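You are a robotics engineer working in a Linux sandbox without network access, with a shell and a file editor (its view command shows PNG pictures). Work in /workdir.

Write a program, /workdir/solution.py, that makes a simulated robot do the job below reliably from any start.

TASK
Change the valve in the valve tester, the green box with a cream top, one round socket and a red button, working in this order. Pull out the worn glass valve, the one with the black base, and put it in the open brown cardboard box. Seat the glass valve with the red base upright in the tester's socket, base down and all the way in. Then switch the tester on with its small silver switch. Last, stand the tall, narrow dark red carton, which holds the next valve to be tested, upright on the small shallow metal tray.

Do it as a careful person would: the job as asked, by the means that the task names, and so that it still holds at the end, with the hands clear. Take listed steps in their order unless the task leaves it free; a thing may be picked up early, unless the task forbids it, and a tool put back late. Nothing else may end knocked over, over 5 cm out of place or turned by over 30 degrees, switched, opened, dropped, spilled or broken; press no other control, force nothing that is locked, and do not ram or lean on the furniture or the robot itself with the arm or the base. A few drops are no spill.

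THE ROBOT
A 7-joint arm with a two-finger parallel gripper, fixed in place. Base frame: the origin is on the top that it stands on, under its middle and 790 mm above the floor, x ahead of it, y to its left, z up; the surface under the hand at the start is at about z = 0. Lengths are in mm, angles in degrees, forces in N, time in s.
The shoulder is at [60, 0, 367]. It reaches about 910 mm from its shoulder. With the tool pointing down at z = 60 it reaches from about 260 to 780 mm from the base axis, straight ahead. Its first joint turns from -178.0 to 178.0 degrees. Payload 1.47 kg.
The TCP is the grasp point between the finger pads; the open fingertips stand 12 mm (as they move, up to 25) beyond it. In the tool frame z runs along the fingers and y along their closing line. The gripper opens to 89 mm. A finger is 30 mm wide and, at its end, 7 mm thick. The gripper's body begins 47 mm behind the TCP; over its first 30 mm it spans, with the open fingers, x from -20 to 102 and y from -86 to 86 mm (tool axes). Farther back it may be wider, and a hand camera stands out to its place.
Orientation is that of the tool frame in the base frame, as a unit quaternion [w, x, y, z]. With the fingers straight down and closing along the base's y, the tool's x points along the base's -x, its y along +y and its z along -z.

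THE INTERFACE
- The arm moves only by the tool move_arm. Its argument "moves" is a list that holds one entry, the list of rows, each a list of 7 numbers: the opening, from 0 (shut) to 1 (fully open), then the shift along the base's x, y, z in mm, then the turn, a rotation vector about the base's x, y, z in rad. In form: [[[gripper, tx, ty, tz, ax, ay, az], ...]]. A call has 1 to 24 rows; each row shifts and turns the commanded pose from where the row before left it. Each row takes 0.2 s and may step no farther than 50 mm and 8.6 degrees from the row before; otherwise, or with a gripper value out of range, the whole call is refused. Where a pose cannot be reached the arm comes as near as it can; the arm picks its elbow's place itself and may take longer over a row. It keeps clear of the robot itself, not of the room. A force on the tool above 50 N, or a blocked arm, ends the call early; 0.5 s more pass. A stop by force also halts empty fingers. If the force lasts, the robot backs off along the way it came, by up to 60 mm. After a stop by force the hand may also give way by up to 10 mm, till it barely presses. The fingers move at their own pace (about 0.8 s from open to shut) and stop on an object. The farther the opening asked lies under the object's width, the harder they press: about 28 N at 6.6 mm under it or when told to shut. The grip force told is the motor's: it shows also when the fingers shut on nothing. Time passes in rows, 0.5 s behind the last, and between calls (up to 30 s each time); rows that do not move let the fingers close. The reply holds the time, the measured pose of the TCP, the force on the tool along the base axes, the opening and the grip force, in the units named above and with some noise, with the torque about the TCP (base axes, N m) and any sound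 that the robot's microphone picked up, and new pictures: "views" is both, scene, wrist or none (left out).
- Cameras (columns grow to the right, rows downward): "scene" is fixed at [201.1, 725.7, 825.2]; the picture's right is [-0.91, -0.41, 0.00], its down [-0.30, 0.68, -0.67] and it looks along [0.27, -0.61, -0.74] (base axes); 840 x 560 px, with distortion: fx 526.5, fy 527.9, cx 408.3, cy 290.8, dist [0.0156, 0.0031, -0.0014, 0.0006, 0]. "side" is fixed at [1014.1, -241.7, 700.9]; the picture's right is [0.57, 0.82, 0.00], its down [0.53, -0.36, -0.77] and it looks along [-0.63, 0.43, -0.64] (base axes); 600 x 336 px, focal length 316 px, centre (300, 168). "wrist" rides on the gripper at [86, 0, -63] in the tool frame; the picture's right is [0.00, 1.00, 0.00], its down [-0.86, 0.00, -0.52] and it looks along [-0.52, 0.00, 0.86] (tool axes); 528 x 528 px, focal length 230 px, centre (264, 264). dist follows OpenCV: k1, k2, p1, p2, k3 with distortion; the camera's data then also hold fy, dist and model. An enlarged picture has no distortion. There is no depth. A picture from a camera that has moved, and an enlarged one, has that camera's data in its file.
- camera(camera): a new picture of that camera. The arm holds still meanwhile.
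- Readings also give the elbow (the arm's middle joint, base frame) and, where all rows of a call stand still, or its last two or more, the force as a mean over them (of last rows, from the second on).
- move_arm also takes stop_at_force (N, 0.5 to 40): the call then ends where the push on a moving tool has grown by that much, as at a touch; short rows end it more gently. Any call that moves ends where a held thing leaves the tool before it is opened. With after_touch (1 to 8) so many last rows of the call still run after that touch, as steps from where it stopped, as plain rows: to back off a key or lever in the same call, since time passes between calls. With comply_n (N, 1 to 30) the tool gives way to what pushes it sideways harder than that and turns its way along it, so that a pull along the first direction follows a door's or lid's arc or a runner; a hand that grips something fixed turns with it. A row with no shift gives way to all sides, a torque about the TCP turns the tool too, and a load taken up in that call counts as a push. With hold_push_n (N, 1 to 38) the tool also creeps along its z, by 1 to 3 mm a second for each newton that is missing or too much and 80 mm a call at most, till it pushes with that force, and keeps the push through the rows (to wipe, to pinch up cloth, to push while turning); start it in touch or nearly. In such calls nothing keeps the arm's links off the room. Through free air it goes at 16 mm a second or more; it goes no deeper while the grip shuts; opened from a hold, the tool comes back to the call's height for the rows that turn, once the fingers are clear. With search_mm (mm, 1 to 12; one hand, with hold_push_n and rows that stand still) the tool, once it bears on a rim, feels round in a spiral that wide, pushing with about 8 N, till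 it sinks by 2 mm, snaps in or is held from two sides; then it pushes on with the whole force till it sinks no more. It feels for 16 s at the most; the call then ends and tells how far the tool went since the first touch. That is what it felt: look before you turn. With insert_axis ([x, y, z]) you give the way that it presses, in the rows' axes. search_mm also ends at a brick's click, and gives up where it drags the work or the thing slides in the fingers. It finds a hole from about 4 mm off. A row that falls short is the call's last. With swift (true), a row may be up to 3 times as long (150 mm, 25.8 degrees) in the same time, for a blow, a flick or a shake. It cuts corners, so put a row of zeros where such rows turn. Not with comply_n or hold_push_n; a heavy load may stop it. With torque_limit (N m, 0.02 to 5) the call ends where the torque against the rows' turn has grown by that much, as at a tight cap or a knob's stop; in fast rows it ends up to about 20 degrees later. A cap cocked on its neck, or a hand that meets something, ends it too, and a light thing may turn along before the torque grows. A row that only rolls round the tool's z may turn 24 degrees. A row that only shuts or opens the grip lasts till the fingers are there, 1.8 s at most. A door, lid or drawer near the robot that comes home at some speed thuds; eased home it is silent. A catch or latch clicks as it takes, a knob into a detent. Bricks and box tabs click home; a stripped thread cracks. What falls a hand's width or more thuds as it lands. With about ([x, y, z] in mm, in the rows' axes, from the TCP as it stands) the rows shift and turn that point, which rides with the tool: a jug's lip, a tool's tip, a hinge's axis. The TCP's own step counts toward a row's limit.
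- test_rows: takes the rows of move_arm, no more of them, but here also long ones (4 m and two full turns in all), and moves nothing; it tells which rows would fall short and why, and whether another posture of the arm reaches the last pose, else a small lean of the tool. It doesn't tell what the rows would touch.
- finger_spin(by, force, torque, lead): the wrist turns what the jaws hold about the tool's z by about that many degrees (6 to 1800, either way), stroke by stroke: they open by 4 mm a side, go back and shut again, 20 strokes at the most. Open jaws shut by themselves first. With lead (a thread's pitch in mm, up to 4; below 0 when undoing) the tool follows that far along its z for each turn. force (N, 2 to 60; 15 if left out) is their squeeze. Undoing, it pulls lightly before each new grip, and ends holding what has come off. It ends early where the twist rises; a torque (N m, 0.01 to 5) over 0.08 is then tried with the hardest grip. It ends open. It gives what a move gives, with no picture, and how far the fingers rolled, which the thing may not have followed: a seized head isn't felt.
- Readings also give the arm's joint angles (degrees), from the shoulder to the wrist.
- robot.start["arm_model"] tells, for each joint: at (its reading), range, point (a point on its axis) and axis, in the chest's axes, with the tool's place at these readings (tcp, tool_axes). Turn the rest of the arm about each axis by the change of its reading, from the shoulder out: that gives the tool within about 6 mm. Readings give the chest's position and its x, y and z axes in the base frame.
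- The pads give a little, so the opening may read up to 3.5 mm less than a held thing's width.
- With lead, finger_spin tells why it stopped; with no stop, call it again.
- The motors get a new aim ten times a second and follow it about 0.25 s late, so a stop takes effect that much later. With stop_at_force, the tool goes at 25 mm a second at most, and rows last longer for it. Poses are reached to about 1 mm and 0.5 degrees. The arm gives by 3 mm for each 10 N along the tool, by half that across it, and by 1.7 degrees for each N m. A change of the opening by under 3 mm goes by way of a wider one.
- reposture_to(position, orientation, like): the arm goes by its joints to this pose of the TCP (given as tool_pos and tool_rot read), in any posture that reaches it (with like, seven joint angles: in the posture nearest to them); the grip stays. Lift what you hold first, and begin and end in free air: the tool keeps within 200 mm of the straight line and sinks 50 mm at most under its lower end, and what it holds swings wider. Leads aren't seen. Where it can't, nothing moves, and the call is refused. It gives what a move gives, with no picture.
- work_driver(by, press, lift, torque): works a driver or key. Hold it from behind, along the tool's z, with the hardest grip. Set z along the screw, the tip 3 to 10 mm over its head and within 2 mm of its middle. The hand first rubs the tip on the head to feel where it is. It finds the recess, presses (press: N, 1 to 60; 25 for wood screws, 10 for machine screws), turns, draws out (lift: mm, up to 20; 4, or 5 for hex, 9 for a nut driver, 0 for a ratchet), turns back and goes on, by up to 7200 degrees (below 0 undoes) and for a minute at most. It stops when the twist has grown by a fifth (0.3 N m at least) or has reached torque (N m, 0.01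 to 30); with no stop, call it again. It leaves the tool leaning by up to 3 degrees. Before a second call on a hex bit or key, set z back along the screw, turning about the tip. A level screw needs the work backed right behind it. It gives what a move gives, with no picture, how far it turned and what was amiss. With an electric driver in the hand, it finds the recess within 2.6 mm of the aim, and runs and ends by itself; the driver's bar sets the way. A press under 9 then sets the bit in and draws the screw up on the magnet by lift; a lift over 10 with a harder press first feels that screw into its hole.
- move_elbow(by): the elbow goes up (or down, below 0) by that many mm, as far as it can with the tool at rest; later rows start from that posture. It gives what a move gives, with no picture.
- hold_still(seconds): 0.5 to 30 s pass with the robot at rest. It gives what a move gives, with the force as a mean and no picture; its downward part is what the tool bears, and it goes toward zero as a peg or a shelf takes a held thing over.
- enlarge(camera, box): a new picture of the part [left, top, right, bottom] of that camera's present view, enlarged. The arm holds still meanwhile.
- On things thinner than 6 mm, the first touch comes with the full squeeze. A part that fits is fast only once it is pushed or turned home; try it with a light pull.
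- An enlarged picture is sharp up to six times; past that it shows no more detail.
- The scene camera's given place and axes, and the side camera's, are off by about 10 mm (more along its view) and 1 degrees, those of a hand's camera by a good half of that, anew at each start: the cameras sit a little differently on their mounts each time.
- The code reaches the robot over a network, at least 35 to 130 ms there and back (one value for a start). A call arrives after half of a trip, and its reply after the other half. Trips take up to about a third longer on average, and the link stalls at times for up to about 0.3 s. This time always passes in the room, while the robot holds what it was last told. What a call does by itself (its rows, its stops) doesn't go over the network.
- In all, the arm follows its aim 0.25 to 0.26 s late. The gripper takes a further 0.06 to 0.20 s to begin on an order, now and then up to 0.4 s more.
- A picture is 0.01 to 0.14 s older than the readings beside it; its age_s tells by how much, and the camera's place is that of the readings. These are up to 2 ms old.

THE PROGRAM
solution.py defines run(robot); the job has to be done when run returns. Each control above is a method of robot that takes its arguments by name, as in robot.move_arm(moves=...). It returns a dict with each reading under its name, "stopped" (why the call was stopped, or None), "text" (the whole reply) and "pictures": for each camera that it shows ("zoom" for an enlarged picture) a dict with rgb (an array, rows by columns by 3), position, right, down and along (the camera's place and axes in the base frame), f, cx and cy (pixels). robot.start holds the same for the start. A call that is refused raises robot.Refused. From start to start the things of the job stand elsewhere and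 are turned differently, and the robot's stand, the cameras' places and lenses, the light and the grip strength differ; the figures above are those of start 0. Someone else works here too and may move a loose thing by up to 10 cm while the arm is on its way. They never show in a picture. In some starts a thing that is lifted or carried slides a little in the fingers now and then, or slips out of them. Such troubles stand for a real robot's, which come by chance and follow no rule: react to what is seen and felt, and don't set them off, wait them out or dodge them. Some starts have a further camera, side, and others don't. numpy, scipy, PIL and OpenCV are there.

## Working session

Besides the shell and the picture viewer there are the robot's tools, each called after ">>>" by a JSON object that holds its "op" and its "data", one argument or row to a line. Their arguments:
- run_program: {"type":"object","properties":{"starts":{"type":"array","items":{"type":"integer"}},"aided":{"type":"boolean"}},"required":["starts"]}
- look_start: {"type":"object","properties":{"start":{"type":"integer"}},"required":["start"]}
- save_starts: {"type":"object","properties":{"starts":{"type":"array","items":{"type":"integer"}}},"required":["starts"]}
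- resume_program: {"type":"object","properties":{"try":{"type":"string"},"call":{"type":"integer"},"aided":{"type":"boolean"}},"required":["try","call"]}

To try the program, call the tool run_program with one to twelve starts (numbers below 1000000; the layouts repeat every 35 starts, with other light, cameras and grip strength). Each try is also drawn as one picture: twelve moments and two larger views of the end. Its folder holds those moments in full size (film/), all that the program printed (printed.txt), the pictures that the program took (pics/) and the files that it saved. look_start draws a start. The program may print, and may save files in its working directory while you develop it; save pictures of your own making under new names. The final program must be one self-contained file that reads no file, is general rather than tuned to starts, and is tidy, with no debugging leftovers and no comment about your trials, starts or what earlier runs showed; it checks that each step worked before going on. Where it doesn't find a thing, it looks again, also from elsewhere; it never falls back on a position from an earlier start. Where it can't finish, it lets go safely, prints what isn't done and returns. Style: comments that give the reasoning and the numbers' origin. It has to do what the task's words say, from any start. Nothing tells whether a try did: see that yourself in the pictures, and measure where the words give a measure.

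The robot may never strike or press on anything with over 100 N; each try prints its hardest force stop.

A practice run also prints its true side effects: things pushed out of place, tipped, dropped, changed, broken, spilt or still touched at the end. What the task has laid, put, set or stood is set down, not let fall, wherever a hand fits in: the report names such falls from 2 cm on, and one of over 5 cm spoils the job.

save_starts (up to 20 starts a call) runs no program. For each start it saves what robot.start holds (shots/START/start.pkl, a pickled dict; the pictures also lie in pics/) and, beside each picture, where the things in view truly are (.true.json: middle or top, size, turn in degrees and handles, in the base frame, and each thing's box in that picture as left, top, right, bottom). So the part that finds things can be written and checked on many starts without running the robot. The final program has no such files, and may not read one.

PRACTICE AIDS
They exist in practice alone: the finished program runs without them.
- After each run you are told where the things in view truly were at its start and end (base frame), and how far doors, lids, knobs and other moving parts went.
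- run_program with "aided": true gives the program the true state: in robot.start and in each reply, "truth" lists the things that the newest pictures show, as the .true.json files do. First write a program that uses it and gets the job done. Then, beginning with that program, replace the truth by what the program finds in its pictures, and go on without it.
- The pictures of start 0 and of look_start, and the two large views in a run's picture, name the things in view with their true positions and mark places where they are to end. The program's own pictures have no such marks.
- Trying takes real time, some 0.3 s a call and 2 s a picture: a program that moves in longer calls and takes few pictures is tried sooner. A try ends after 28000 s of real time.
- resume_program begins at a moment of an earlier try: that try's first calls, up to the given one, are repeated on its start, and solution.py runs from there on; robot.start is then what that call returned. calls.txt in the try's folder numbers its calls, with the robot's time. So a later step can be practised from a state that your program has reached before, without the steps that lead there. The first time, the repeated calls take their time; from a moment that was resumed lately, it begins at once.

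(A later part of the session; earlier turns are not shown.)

```bash
cd /workdir; ls; ls runs | tail -30; wc -l src/*.py; cat build.sh; cat src/a_motion.py
```

```text
__pycache__
build.sh
dev
pics
runs
shots
solution.py
src
start0
tmp
009_start2
009_start6
009_start8
010_start0
011_start1
011_start11
011_start13
011_start5
011_start7
011_start9
012_start35
012_start36
012_start39
012_start40
012_start50
012_start51
012_start52
012_start53
012_start54
012_start74
012_start85
012_start86
013_start0
013_start1
013_start11
013_start13
013_start17
013_start18
013_start5
013_start9
  347 src/a_motion.py
  163 src/b_vision.py
  179 src/c_looks.py
  453 src/d_things.py
  355 src/e_job.py
 1497 total
#!/bin/bash
# usage: build.sh [dev [hookfile]]
cd /workdir
cat src/a_*.py src/b_*.py src/c_*.py src/d_*.py src/e_*.py > solution.py
if [ "$1" = dev ]; then cat dev/tail.py >> solution.py; [ -n "$2" ] && cat "$2" >> solution.py; fi
python3 -m py_compile solution.py && python3 -m pyflakes solution.py 2>/dev/null; wc -l solution.py
"""Changes the valve in the valve tester, switches the tester on and stands the next valve's carton on the tray.

Everything is found with the hand camera. A sweep over the bench gives a relief map (stereo from the arm's own
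motion) and the things of the job, which are fitted to the pictures as shapes of known size. Grips, places and ways
are chosen for the room that they leave the hand. Each thing is looked at again just before it is needed, set down
by touch and checked; whatever has moved, slid or fallen is looked for and the step is taken up again.

Lengths are in mm and angles in degrees. A pose is (x, y, z, yaw, pitch) of the TCP: the fingers always close along
a level line, yaw is the side on which the camera stands, and pitch leans the fingertips toward that side.
"""
import cv2
import numpy as np
from scipy import ndimage
from scipy.optimize import least_squares
from scipy.sparse.csgraph import dijkstra
from scipy.spatial.transform import Rotation

UP = np.array([0.0, 0.0, 1.0])
FULL_OPENING = 89.0
# The relief map covers the bench as far as the arm reaches, in cells about as fine as stereo is sure.
CELL = 5.0
GROUND = np.stack(np.meshgrid(np.arange(100, 1001, CELL), np.arange(-400, 901, CELL), [0.0], indexing="ij"), -1)[:, :, 0]


class Trouble(Exception):
    """A step went wrong in a way that a fresh look and another try may mend."""


# ---------------------------------------------------------------- geometry

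def unit(v):
    return v / np.maximum(np.linalg.norm(v, axis=-1, keepdims=True), 1e-9)


def wrap(degrees, period=360.0):
    return (degrees + period / 2) % period - period / 2


def compass(degrees):
    return np.array([np.cos(np.radians(degrees)), np.sin(np.radians(degrees)), 0.0])


def bearing(v):
    return np.degrees(np.arctan2(v[..., 1], v[..., 0]))


def turn_z(degrees):
    return np.column_stack([compass(degrees), compass(degrees + 90), UP])


def turn(degrees):
    """The matrix of a rotation vector."""
    return Rotation.from_rotvec(np.radians(degrees)).as_matrix()


def tool_axes(poses):
    yaw, pitch = np.radians(poses[..., 3]), np.radians(poses[..., 4])
    cy, sy, cp, sp = np.cos(yaw), np.sin(yaw), np.cos(pitch), np.sin(pitch)
    return np.stack([np.stack([cy * cp, sy, cy * sp], -1),
                     np.stack([sy * cp, -cy, sy * sp], -1),
                     np.stack([sp, 0 * sp, -cp], -1)], -2)


def shifted(pose, by):
    return pose + np.append(by, [0, 0])


def raised(pose, by):
    return shifted(pose, by * UP)


def distance(a, b):
    """Between poses; a degree moves the hand's far parts by about 2 mm."""
    return np.linalg.norm((a - b) * [1, 1, 1, 2, 2], axis=-1)


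def between(corners, step, swing):
    """Poses along a chain of poses, at most `step` mm and `swing` degrees apart."""
    out = []
    for a, b in zip(corners, corners[1:]):
        d = b - a
        count = int(np.ceil(max(np.linalg.norm(d[:3]) / step, np.hypot(*d[3:]) / swing, 1e-9)))
        out += [a + d * (i + 1) / count for i in range(count)]
    return np.array(out)


# ---------------------------------------------------------------- the arm and the room it needs

def fingertip(opening):
    """How far the fingertips stand beyond the TCP: they swing on an arc, from 12 mm when open to 25 when shut."""
    return 25.0 - 13.0 * (opening / FULL_OPENING) ** 3


def hand_spheres(opening):
    """Spheres (x, y, z, radius; tool axes) that fill the camera, the wrist, the gripper's body and the fingers."""
    half, tip = opening / 2, fingertip(opening)
    spheres = [(92, 0, -74, 24), (68, 0, -105, 16)]
    spheres += [(-42, y, z, 16) for y in (-7, 7) for z in (-91, -109)]
    spheres += [(0, 0, z, 46) for z in (-165, -205, -250)]
    for y in (-30, 0, 30):
        spheres += [(0, y, -68, 23), (0, y, -98, 31), (0, 0.6 * y, -128, 38)]
    for side in (-1, 1):
        spheres += [(x, side * (half + 4), tip - back, 4.5) for x in (-11, 0, 11) for back in (4, 18)]
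        for x in (-7, 7):
            spheres += [(x, side * (half + 12), tip - 34, 10), (x, side * (half + 20), tip - 52, 14)]
        spheres.append((0, side * (0.75 * half + 36), -62, 18))
    return np.array(spheres, float)


class Linkage:
    """The arm's proportions, from its model: tells which poses it takes with the elbow up, and where its links lie."""

    def __init__(self, start):
        model = start["arm_model"]
        point, axis = np.array(model["point"]), np.array(model["axis"])
        self.shoulder = np.array(start["chest position"]) + point[1]
        self.upper = np.linalg.norm(point[3] - point[1])
        self.fore = np.linalg.norm(point[5] - point[3])
        self.kink = np.arccos(abs(unit(point[5] - point[3]) @ axis[4]))
        # The last joint's axis passes the wrist's hinge at a distance.
        to_tcp = np.array(model["tcp"]) - point[5]
        self.hand = abs(to_tcp @ axis[6])
        self.offset = np.sqrt(to_tcp @ to_tcp - self.hand ** 2)

    def heading(self, places):
        return bearing(places - self.shoulder)

    def around(self, radius, heading, z=0.0):
        return self.shoulder * [1, 1, 0] + radius * compass(heading) + z * UP

    def solve(self, poses):
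        """Which poses lie well within the joints' ranges, and for each some points along the forearm's two sides."""
        axes = tool_axes(poses)
        x, z = axes[..., 0], axes[..., 2]
        knuckle = poses[:, :3] - self.hand * z
        forearm = unit((knuckle - self.shoulder) * [1, 1, 0])
        ahead = unit(forearm - z * np.sum(forearm * z, 1, keepdims=True))
        sideways = np.cross(z, ahead)
        # The wrist's place and the forearm's direction depend on each other; a few rounds settle both.
        for _ in range(8):
            bent, leaning = (np.sum(forearm * way, 1, keepdims=True) for way in (ahead, sideways))
            leaning -= np.clip(leaning, -0.1, 0.1)  # the elbow takes up a lean of 6 degrees by swinging a little
            across = unit((np.abs(bent) + 0.05) * ahead + np.sign(bent) * leaning * sideways)
            wrist = knuckle - self.offset * across
            span = wrist - self.shoulder
            out, reach = unit(span * [1, 1, 0]), np.linalg.norm(span, axis=1)
            cosine = (reach ** 2 + self.fore ** 2 - self.upper ** 2) / (2 * reach * self.fore)
            slope = np.arcsin(span[:, 2] / reach) - np.arccos(np.clip(cosine, -1, 1)) - self.kink
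            forearm = out * np.cos(slope)[:, None] + UP * np.sin(slope)[:, None]
        hinge = np.cross(across, z)
        twist = np.degrees(np.arccos(np.clip(np.sum(hinge * np.cross(UP, out), 1), -1, 1)))
        bend = np.degrees(np.arctan2(np.sum(forearm * across, 1), np.sum(forearm * z, 1)))
        roll = np.degrees(np.arccos(np.clip(np.sum(across * x, 1), -1, 1)))
        # Near a straight wrist, a sideways lean would spin the forearm; well bent back, the wrist may twist far.
        easy = ((reach < self.upper + self.fore - 6) & (reach > 200) & (bend > -78) & (roll < 155)
                & (twist < np.where(bend < -30, 110, 50)))
        links = [wrist + side * 42 * hinge - back * forearm for side in (-1, 1) for back in (0, 70, 140, 210)]
        return easy, np.stack(links, 1)


class Room:
    """What the arm must keep off: the known things by their shapes, and all else by the relief map."""

    AMPLE = 20.0  # mm; well over the errors of the map and of the arm together
    ROOMY = 25.0  # the same on the way, where rows cut corners by a few millimetres

    def __init__(self, linkage):
        self.linkage = linkage
        self.things = {}
        self.random = np.random.default_rng(0)
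        self.set_fixtures(np.zeros(GROUND.shape[:2]))

    def set_fixtures(self, heights):
        """Tables the distance to the relief, from the distances sideways on each level."""
        levels = np.arange(0, 340, CELL, dtype=np.float32)
        aside = np.array([cv2.distanceTransform(np.uint8(heights < z), cv2.DIST_L2, cv2.DIST_MASK_PRECISE) for z in levels])
        squares = (np.minimum(aside, 200) * CELL) ** 2
        self.field = np.sqrt(np.dstack([(squares + (levels[:, None, None] - z) ** 2).min(0) for z in levels]))
        self.heights = heights

    def note(self, thing):
        """Keeps a thing's true shape and takes its blurred image out of the map.

        Stereo widens everything by about 10 mm a side, so what is then left beside it under three cells wide is
        more of that image.
        """
        self.things[type(thing)] = thing
        heights = np.where(thing.covers(GROUND, 11), 0, self.heights)
        self.set_fixtures(np.where(thing.covers(GROUND, 30), ndimage.grey_opening(heights, 3), heights))

    def gap(self, points, ignore=None):
        cells = np.moveaxis((points - GROUND[0, 0]) / CELL, -1, 0)
        gap = np.minimum(points[..., 2], 3 + ndimage.map_coordinates(self.field, cells, order=1, mode="nearest"))
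        for kind, thing in self.things.items():
            for centre, axes, size in thing.blocks() if kind is not ignore else ():
                out = np.abs((points - centre) @ axes) - np.asarray(size) / 2
                gap = np.minimum(gap, np.linalg.norm(np.maximum(out, 0), axis=-1) + np.minimum(out.max(-1), 0))
        return gap

    def clearance(self, poses, spheres, ignore=None):
        """The least gap round the hand and the forearm (50 mm thick) at each pose; far below 0 if out of reach."""
        easy, links = self.linkage.solve(poses)
        result = np.full(len(poses), -1000.0)
        for some in np.split(np.flatnonzero(easy), range(500, easy.sum(), 500)) if easy.any() else ():
            centres = poses[some, None, :3] + spheres[:, :3] @ tool_axes(poses[some]).transpose(0, 2, 1)
            result[some] = np.minimum((self.gap(centres, ignore) - spheres[:, 3]).min(1),
                                      self.gap(links[some], ignore).min(1) - 50)
        return result

    def choose(self, poses, costs, spheres, rise=0.0, ignore=None):
        """(cost, pose) of the best pose that is clear up to `rise` above it. Halving an ample gap costs about 10."""
        best = (np.inf, None)
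        order = np.argsort(costs, kind="stable")
        for batch in np.array_split(order, len(order) // 200 + 1):
            if not len(batch) or costs[batch[0]] >= best[0]:
                break
            gaps = np.min([self.clearance(raised(poses[batch], up), spheres, ignore)
                           for up in np.linspace(0, rise, int(rise / 30) + 1)], 0)
            total = costs[batch] + np.where(gaps > 1.5, 14 * np.log(self.AMPLE / np.clip(gaps, 1, self.AMPLE)), np.inf)
            if total.min() < best[0]:
                best = total.min(), poses[batch[total.argmin()]]
        return best

    def route(self, a, b, spheres):
        """The corners of a short and roomy way from a to b: straight, or up and over, or else through a roadmap."""
        ends = np.maximum(self.clearance(np.array([a, b]), spheres), 4) - 2
        lifts = [[raised(end, max(0, z - end[2])) for end in (a, b)] for z in (0, 150, 175, 200, 240)]
        for lift in lifts:
            poses = between([a, *lift, b], 15, 6)
            # No way is roomier than its ends, but it has to widen away from them.
            near_ends = np.minimum(ends[0] + distance(poses, a) / 8, ends[1] + distance(poses, b) / 8)
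            if (self.clearance(poses, spheres) >= np.minimum(self.ROOMY, near_ends)).all():
                return [*lift, b]
        # Poses strewn round the straight way, each turned like one of its ends or plainly along the arm.
        count, draw = 900, self.random
        nodes = a + (b - a) * np.clip(draw.uniform(-0.3, 1.3, (count, 3)), 0, 1)[:, [0, 0, 0, 1, 2]]
        nodes[:, :2] += draw.normal(0, 1, (count, 2)) * draw.uniform(10, 130, (count, 1))
        nodes[:, 2] = draw.uniform(min(a[2], b[2]), 330, count)
        nodes[::3, 3] = self.linkage.heading(nodes[::3, :3])
        nodes[::4, 4] = 10
        nodes = np.concatenate([np.concatenate(lifts[1:]), nodes[self.clearance(nodes, spheres) > 8]])
        nodes = np.concatenate([[a], nodes, [b]])
        nearest = np.argsort(distance(nodes[:, None], nodes), 1)[:, 1:]
        pairs = {tuple(sorted((i, j))) for i, row in enumerate(nearest) for j in row[:60 if i in (0, len(nodes) - 1) else 9]}
        nodes = self.cheapest(nodes, sorted(pairs), spheres)
        return list(self.cheapest(nodes, list(zip(*np.triu_indices(len(nodes), 1))), spheres)[1:])

    def cheapest(self, nodes, pairs, spheres):
        """The best chain from the first node to the last along these links. Narrow stretches count many times over."""
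        links = [between(nodes[list(pair)], 15, 6) for pair in pairs]
        poses = np.concatenate(links)
        gaps = self.clearance(poses, spheres)
        # The hand may leave wherever it has come to stand.
        gaps = np.where(distance(poses, nodes[0]) < 35, np.maximum(gaps, 2), gaps)
        weights = np.where(gaps > 1, (self.ROOMY / np.clip(gaps, 1, self.ROOMY)) ** 3, np.inf)
        tolls = np.full((len(nodes),) * 2, np.inf)
        for (i, j), part in zip(pairs, np.split(weights, np.cumsum([len(link) for link in links]))):
            tolls[i, j] = 10 + (distance(nodes[i], nodes[j]) + 1) * part.mean()
        _, before = dijkstra(tolls, directed=False, indices=len(nodes) - 1, return_predecessors=True)
        if before[0] < 0:
            raise Trouble("there is no clear way for the arm")
        chain = [0]
        while before[chain[-1]] >= 0:
            chain.append(before[chain[-1]])
        return nodes[chain]


class Arm:
    """Turns poses into the robot's relative rows. `pose` is where the tool is meant to be, `place` where it is."""

    def __init__(self, robot):
        self.robot = robot
        self.opening = FULL_OPENING
        self.held = None  # the thing in the fingers, in the tool's axes
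        self.read(robot.start)
        self.adopt_reading()

    def read(self, reply):
        self.reply = reply
        w, x, y, z = reply["tool_rot"]
        self.place = np.array(reply["tool_pos"], float)
        self.axes = Rotation.from_quat([x, y, z, w]).as_matrix()
        self.width = max(reply["width"], 0.0)

    def adopt_reading(self, near_yaw=0.0):
        x, y, z = self.axes.T
        yaw = near_yaw + wrap(bearing(y) + 90 - near_yaw)
        self.pose = np.append(self.place, [yaw, np.degrees(np.arctan2(x[2], -z[2]))])
        self.aim_axes = self.axes

    def send(self, rows, **options):
        rows = [[self.opening / FULL_OPENING] + [float(v) for v in row] for row in rows]
        self.read(self.robot.move_arm(moves=[rows], **options))
        if self.reply["stopped"]:
            self.adopt_reading(self.pose[3])
        if self.held and self.width < self.held.width / 2:
            raise Trouble(f"the {self.held.name} slipped out of the fingers")
        return self.reply

    def follow(self, corners, step=40.0, **options):
        """Goes through these poses in rows of at most `step` mm; tells whether it was stopped on the way."""
        poses = between([self.pose] + list(corners), step, 7.5)
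        for first in range(0, len(poses), 24):
            rows = []
            for pose in poses[first:first + 24]:
                axes = tool_axes(pose)
                rows.append([*(pose - self.pose)[:3], *Rotation.from_matrix(axes @ self.aim_axes.T).as_rotvec()])
                self.pose, self.aim_axes = pose, axes
            if self.send(rows, **options)["stopped"]:
                return True
        return False

    def move(self, *corners, **options):
        """A move that is to touch nothing."""
        if self.follow(corners, **options):
            reason = self.reply["stopped"]
            self.rest()
            raise Trouble(reason)

    def rest(self, **options):
        return self.send([[0] * 6] * 2, **options)

    def trim(self):
        """Takes out the few millimetres by which a long move ends off its aim."""
        for _ in range(3):
            error = self.pose[:3] - self.place
            twist = Rotation.from_matrix(self.aim_axes @ self.axes.T).as_rotvec()
            if np.linalg.norm(error[:2]) < 0.6 and abs(error[2]) < 1.5:
                break
            if np.linalg.norm(error) > 20 or np.linalg.norm(twist) > 0.12:
                self.adopt_reading(self.pose[3])
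                raise Trouble("the arm falls short of its aim")
            self.send([[*error, *twist], [0] * 6])

    def grip(self, opening):
        self.opening = opening
        self.send([[0] * 6])

    def unwind(self, pose, heading):
        """Goes by the joints to a pose over the bench, in the plain posture (elbow up) that Linkage reckons with."""
        roll = self.reply["joint angles"][6]
        count = int(abs(roll) / 22) + 1
        self.send([[0, 0, 0, *(self.axes[:, 2] * np.radians(-roll / count))]] * count)
        x, y, z, w = Rotation.from_matrix(tool_axes(pose)).as_quat()
        self.read(self.robot.reposture_to(position=pose[:3].tolist(), orientation=[w, x, y, z],
                                          like=[heading, -25, 0, 135, 0, 45, 0]))
        self.adopt_reading(heading)
```

```bash
cd /workdir; cat src/b_vision.py src/c_looks.py
```

```text
# ---------------------------------------------------------------- pictures

class Mount:
    """Where the hand camera sits on the tool. The given place is off by a centimetre or so; `fix` corrects it."""

    def __init__(self, arm):
        given = self.first_picture = arm.reply["pictures"]["wrist"]
        self.given_place = arm.axes.T @ (np.array(given["position"]) - arm.place)
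        self.given_axes = arm.axes.T @ np.column_stack([given[name] for name in ("right", "down", "along")])
        self.correct(np.zeros(6))
        self.bench_tint = np.zeros(2)

    def correct(self, fix):
        """fix: a shift in mm and a turn in degrees, both in the camera's own axes."""
        self.fix = np.array(fix)
        self.place = self.given_place + self.given_axes @ self.fix[:3]
        self.axes = self.given_axes @ turn(self.fix[3:])


class View:
    """One picture of the hand camera, tied to the tool's pose as it was read."""

    def __init__(self, picture, arm, mount):
        self.rgb, self.focal = np.asarray(picture["rgb"]), picture["f"]
        self.centre = np.array([picture["cx"], picture["cy"]]) - 0.5
        self.tool_place, self.tool_axes, self.mount = arm.place, arm.axes, mount
        self.hidden = hand_outline(arm.width)
        self.maps = {}

    @property
    def place(self):
        return self.tool_place + self.tool_axes @ self.mount.place

    @property
    def axes(self):
        return self.tool_axes @ self.mount.axes

    def project(self, points):
        local = (points - self.place) @ self.axes
        return self.centre + self.focal * local[..., :2] / np.maximum(local[..., 2:], 1.0)

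    def rays(self, pixels):
        local = (pixels - self.centre) / self.focal
        return local @ self.axes[:, :2].T + self.axes[:, 2]

    def map(self, feature):
        """A per-pixel feature of the picture, NaN where the robot's own hand hides the scene. The last is kept."""
        if feature not in self.maps:
            values = feature(self).astype(np.float32)
            values[self.hand_mask()] = np.nan
            self.maps = {feature: values}
        return self.maps[feature]

    def hand_mask(self):
        mask = np.zeros(self.rgb.shape[:2], np.uint8)
        for corners in self.hidden:
            pixels = self.project(self.tool_place + corners @ self.tool_axes.T)
            cv2.fillConvexPoly(mask, cv2.convexHull(np.clip(pixels, -9999, 9999).astype(np.int32)), 1)
        return mask > 0

    def sample(self, feature, points):
        return sample(self.map(feature), self.project(points))


def sample(image, pixels):
    flat = pixels.reshape(-1, 2).astype(np.float32)
    padded = np.concatenate([flat, np.zeros((-len(flat) % 1024 or 1024, 2), np.float32)]).reshape(-1, 1024, 2)
    values = cv2.remap(image, padded, None, cv2.INTER_LINEAR, borderValue=(np.nan,) * 4)
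    return values.reshape((-1,) + image.shape[2:])[:len(flat)].reshape(pixels.shape[:-1] + image.shape[2:])


def cuboid(low, high):
    return np.array([(x, y, z) for x in (low[0], high[0]) for y in (low[1], high[1]) for z in (low[2], high[2])], float)


def hand_outline(opening):
    """Convex solids (tool axes) that cover the parts of the hand which its own camera sees."""
    half, tip = opening / 2, fingertip(opening)
    solids = [cuboid((-24, -70, -75), (26, 70, -43))]
    for side in (-1, 1):
        pad = cuboid((-17, side * (half + 1.5), tip + 2), (17, side * (half + 10), tip - 42))
        link = np.concatenate([cuboid((-19, side * (half + 2), tip - 24), (19, side * (half + 22), tip - 45)),
                               cuboid((-19, side * 12, -45), (19, side * (0.75 * half + 56), -50))])
        solids += [pad, link]
    return solids


def ramp(values, low, high):
    return np.clip((values - low) / (high - low), 0, 1)


def brightness(view):
    """Logarithmic, so that an edge is as strong in the arm's shadow as in the light."""
    return np.log(view.rgb.mean(2) + 8.0)


def rectangle(centre, size, z, spacing=6.0, trim=3.0):
    """Points round a level rectangle, anticlockwise from above, with the direction of the edge at each."""
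    points, along = [], []
    for quarter in range(4):
        ahead, length, reach = compass(90 * quarter + 90), size[1 - quarter % 2], size[quarter % 2] / 2
        for s in np.linspace(trim - length / 2, length / 2 - trim, max(2, int(length / spacing))):
            points.append(np.array([*centre, z]) + reach * compass(90 * quarter) + s * ahead)
            along.append(ahead)
    return np.array(points), np.array(along)


def placed(points, spot):
    """Points of a thing's own frame, for the thing standing at spot = (x, y, yaw)."""
    return points @ turn_z(spot[2]).T + [spot[0], spot[1], 0.0]


def edge_pixels(view, points, along):
    """Pixels of edge points and the picture's normals there, which point to the right of `along` (outward)."""
    pixels = view.project(points)
    ahead = unit(view.project(points + along) - pixels)
    return pixels, np.column_stack([-ahead[:, 1], ahead[:, 0]])


def find_edges(image, pixels, normals, reach, least, grain):
    """Along each normal, the nearby place where the image falls most steeply: (offset in pixels, found)."""
    count = int(2 * reach / grain) + 3
    steps = np.arange(-count, count + 1) * grain / 2
    tangents = normals[:, None, ::-1] * [1, -1]
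    line = pixels[:, None] + normals[:, None] * steps[:, None]
    profile = sum(sample(image, line + aside * grain * tangents) for aside in (-1, 0, 1)) / 3
    fall = np.nan_to_num(profile[:, :-4] - profile[:, 4:], nan=-1.0)
    steps = steps[2:-2]
    peak = np.argmax((fall * (1 - 0.3 * (steps / (reach + 1)) ** 2))[:, 1:-1], 1) + 1
    before, at, after = (fall[np.arange(len(fall)), peak + k] for k in (-1, 0, 1))
    fine = np.clip((after - before) / np.maximum(4 * at - 2 * before - 2 * after, 1e-6), -1, 1)
    return steps[peak] + fine * (steps[1] - steps[0]), (at > least) & (before > 0) & (after > 0)


def fit_edges(views, feature, outline, start, spread, reaches, least, slack):
    """Adjusts parameters till the edges that `outline(parameters, view)` draws lie on edges in the pictures.

    `spread` says how far each parameter may plausibly be from `start`; the search narrows through `reaches`
    (pixels). Returns the parameters and the share of the visible outline that lies within `slack` pixels of an
    edge. That share is taken for the worst direction, since a straight edge says nothing about a shift along it.
    """
    start, spread, steps = np.array(start, float), np.array(spread, float), np.zeros(len(start))
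    for reach in reaches:
        targets, visible = [], []
        for view in views:
            pixels, normals = outline(start + steps * spread, view)
            offset, found = find_edges(view.map(feature), pixels, normals, reach, least, max(1.0, slack / 2))
            targets.append((found, normals[found], (pixels + normals * offset[:, None])[found]))
            visible.append(normals[np.isfinite(sample(view.map(feature), pixels))])

        def misfit(trial):
            gaps = [np.sum((outline(start + trial * spread, view)[0][found] - goal) * normals, 1)
                    for view, (found, normals, goal) in zip(views, targets)]
            return np.concatenate(gaps + [trial])

        result = least_squares(misfit, steps, loss="cauchy", f_scale=max(slack, reach / 2) / 2, max_nfev=12)
        steps = result.x
    borne_out = np.concatenate([normals for _, normals, _ in targets])[np.abs(result.fun[:-len(start)]) < slack]
    ways = np.array([compass(angle)[:2] for angle in range(0, 180, 15)]).T
    share = np.sum((borne_out @ ways) ** 2, 0) / (np.sum((np.concatenate(visible) @ ways) ** 2, 0) + 1)
    return start + steps * spread, share.min()


# ---------------------------------------------------------------- the lie of the bench

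def tint(view):
    """Red and blue against green, as logarithms and with the bench as zero: the same in light and shadow."""
    logs = np.log(cv2.GaussianBlur(view.rgb.astype(np.float32), (0, 0), 0.6) + 6.0)
    return logs[..., ::2] - logs[..., 1:2] - view.mount.bench_tint


def texture(view):
    """What two pictures of the same spot share: colour, and brightness less the slow change that shadows bring."""
    light = cv2.GaussianBlur(brightness(view), (0, 0), 0.6)
    return np.dstack([light - cv2.GaussianBlur(light, (0, 0), 5), view.map(tint)])


def level_points(view, pixels, z):
    rays = view.rays(pixels)
    return view.place + rays * ((z - view.place[2]) / np.minimum(rays[..., 2], -1e-3))[..., None]


def stereo_points(view, others):
    """Plane-sweep stereo at half size: the edge points for which one height clearly matches the others best."""
    eye = view.place[2]
    heights = eye - 1 / np.linspace(1 / (eye + 20), 1 / max(eye - 250, 0.42 * eye), 64)
    corners = np.float32([[100, 100], [400, 100], [400, 400], [100, 400]])
    own = view.map(texture)[:440:2, ::2]
    change = sum(np.abs(cv2.Sobel(own, -1, dx, 1 - dx)).sum(2) for dx in (0, 1))
    rows, columns = np.nonzero(np.nan_to_num(change) > 0.8)
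    own = np.nan_to_num(own, nan=9.0)
    costs = np.zeros((len(others), len(heights), len(rows)), np.float32)
    for cost, other in zip(costs, others):
        image = np.nan_to_num(other.map(texture), nan=-9.0)
        for level, z in enumerate(heights):
            warp = cv2.getPerspectiveTransform(corners / 2, np.float32(other.project(level_points(view, corners, z))))
            seen = cv2.warpPerspective(image, warp, own.shape[1::-1], flags=cv2.INTER_LINEAR | cv2.WARP_INVERSE_MAP,
                                       borderValue=(-9.0,) * 3)
            gap = np.minimum(cv2.transform(cv2.absdiff(own, seen), np.ones((1, 3))), 0.5)
            cost[level] = cv2.blur(gap, (3, 3))[rows, columns]
    costs = np.sort(costs, 0)[:2].mean(0)
    best = costs.argmin(0)
    rival = np.where(np.abs(np.arange(len(heights))[:, None] - best) > 4, costs, 9).min(0)
    sure = (costs.min(0) < 0.75 * rival) & (best < len(heights) - 1)
    return level_points(view, 2.0 * np.column_stack([columns, rows])[sure], heights[best[sure]])


def height_at(heights, points):
    return ndimage.map_coordinates(heights, np.moveaxis((points - GROUND[0, 0]) / CELL, -1, 0)[:2], order=0)


def relief(views):
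    """The height of whatever stands on each cell of GROUND, from points that three pictures agree on."""
    shape = GROUND.shape[:2] + (54,)
    votes, hit = np.zeros(shape, np.uint8), np.zeros(shape, bool)
    for view in views:
        others = sorted(views, key=lambda other: np.linalg.norm(other.place - view.place))[1:5]
        cells = np.rint((stereo_points(view, others) - GROUND[0, 0]) / CELL).astype(int)
        own = np.zeros(shape, bool)
        own[tuple(cells[((cells >= 0) & (cells < shape)).all(1)].T)] = True
        hit |= own
        votes += ndimage.maximum_filter(own, 3)
    heights = ((hit & (votes >= 3)) * np.arange(shape[2]) * CELL).max(2)
    # Plain faces give stereo nothing to match. Round tall things, where the hand could meet such a face, a place
    # counts as solid too if it looks unlike the bench from all sides.
    tall = ndimage.binary_opening(heights > 160, iterations=2)
    if tall.any():
        near = ndimage.distance_transform_edt(~tall) * CELL < 90
        levels = np.arange(CELL, heights[tall].max(), CELL)
        seen = np.array([view.sample(coloured, GROUND[near][:, None] + levels[:, None] * UP) for view in views])
        solid = (np.nansum(1 - seen, 0) < 1.0) & (np.isfinite(seen).sum(0) >= 4)
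        heights[near] = np.maximum(heights[near], np.cumprod(solid, 1).sum(1) * CELL)
    return heights


# ---------------------------------------------------------------- how things look

def redness(view):
    """1 on red paint. Wood, card and orange plastic lack blue against green and so drop out."""
    red, blue = view.map(tint).transpose(2, 0, 1)
    return ramp(red - 1.5 * np.abs(blue), 0.2, 0.45)


def balanced(view):
    """Red, green and blue, scaled so that the bench is grey, in units of 40 grey levels."""
    scale = 40 * np.exp([view.mount.bench_tint[0], 0, view.mount.bench_tint[1]])
    return (cv2.GaussianBlur(view.rgb.astype(np.float32), (0, 0), 0.7) / scale).transpose(2, 0, 1)


def blush(view):
    """Redness in plain grey levels, for edges: blur doesn't shift these, and dark parts bring in no noise."""
    red, green, blue = balanced(view)
    return red - green - 1.5 * np.maximum(green - blue, 0)


def ochre(view):
    """The same for brown card."""
    red, green, blue = balanced(view)
    return red - blue - np.abs(red + blue - 2 * green)


def cardboard(view):
    """1 on brown card, whose tint is about (0.25, -0.27), and up to (0.4, -0.45) deep inside the box."""
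    red, blue = view.map(tint).transpose(2, 0, 1)
    return ramp(red, 0.05, 0.2) * ramp(-blue, 0.08, 0.22) * ramp(np.abs(red + blue + 0.03), 0.26, 0.14)


def light(view):
    """1 on the palest tenth of the picture, as the cream panel is, and 0 on the bench or anything darker."""
    level = brightness(view)
    return ramp(level - np.median(level[:350]), 0.2, 0.7)


def coloured(view):
    return ramp(np.linalg.norm(view.map(tint), axis=2), 0.1, 0.2)


def darkness(view):
    return -brightness(view)


def patch(centre, size, z, spacing=4.0):
    xs, ys = (np.linspace(c - s / 2, c + s / 2, int(s / spacing) + 1) for c, s in zip(centre, size))
    return np.stack(np.meshgrid(xs, ys, [z]), -1).reshape(-1, 3)


def circle(radius, z, angles=range(0, 360, 15)):
    """Points of a level circle, with the anticlockwise direction at each."""
    return np.array([radius * compass(a) + z * UP for a in angles]), np.array([compass(a + 90) for a in angles])


class Plan:
    """The pictures laid onto level planes, to score a thing's look at every place of a stretch of bench at once."""

    CELL = 3.0

    def __init__(self, views, heights, low, high):
        self.views, self.heights, self.layers = views, heights, {}
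        self.grid = np.stack(np.meshgrid(*(np.arange(a, b, self.CELL) for a, b in zip(low, high)), indexing="ij"), -1)
        self.yaw = 0.0

    def layer(self, feature, z):
        """A feature of the pictures at height z or, for a pair of numbers, whether the relief lies between them."""
        if (feature, z) not in self.layers:
            points = np.dstack([self.grid, np.full(self.grid.shape[:2], z)])
            if isinstance(feature, tuple):
                values = np.abs(height_at(self.heights, points) - np.mean(feature))[None] <= np.ptp(feature) / 2
            else:
                values = np.array([view.sample(feature, points) for view in self.views])
            self.layers[feature, z] = np.float32(np.nansum(values, 0) / np.maximum(np.isfinite(values).sum(0), 1))
        return self.layers[feature, z]

    def mean(self, feature, points):
        """For a thing at each place and at self.yaw: the feature's mean over these points of its own frame."""
        cells = np.rint(placed(points, (0, 0, self.yaw))[:, :2] / self.CELL).astype(int)
        reach = np.abs(cells).max()
        kernel = np.zeros((2 * reach + 1,) * 2, np.float32)
        np.add.at(kernel, tuple((cells + reach).T), 1 / len(cells))
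        return cv2.filter2D(self.layer(feature, points[0, 2]), -1, kernel, borderType=cv2.BORDER_CONSTANT)

    def open_views(self, thing):
        """The pictures in which nothing stands in front of the thing's lower part."""
        views = []
        for view in self.views:
            sight = np.linspace(thing.foot + 10 * UP, view.place, 60)
            sight = sight[~thing.covers(sight, 15)]
            if (height_at(self.heights, sight) < sight[:, 2] + 15).all():
                views.append(view)
        return views

    def best(self, score, yaws, count=8):
        """The likeliest few spots (x, y, yaw), at least 30 mm apart, with their scores."""
        scores = []
        for self.yaw in yaws:
            scores.append(score(self.mean))
        turn, top = np.argmax(scores, 0), np.max(scores, 0)
        for _ in range(count):
            cell = np.unravel_index(top.argmax(), top.shape)
            yield np.array([*self.grid[cell], yaws[turn[cell]]]), top[cell]
            top[np.linalg.norm(self.grid - self.grid[cell], axis=2) < 30] = 0
```

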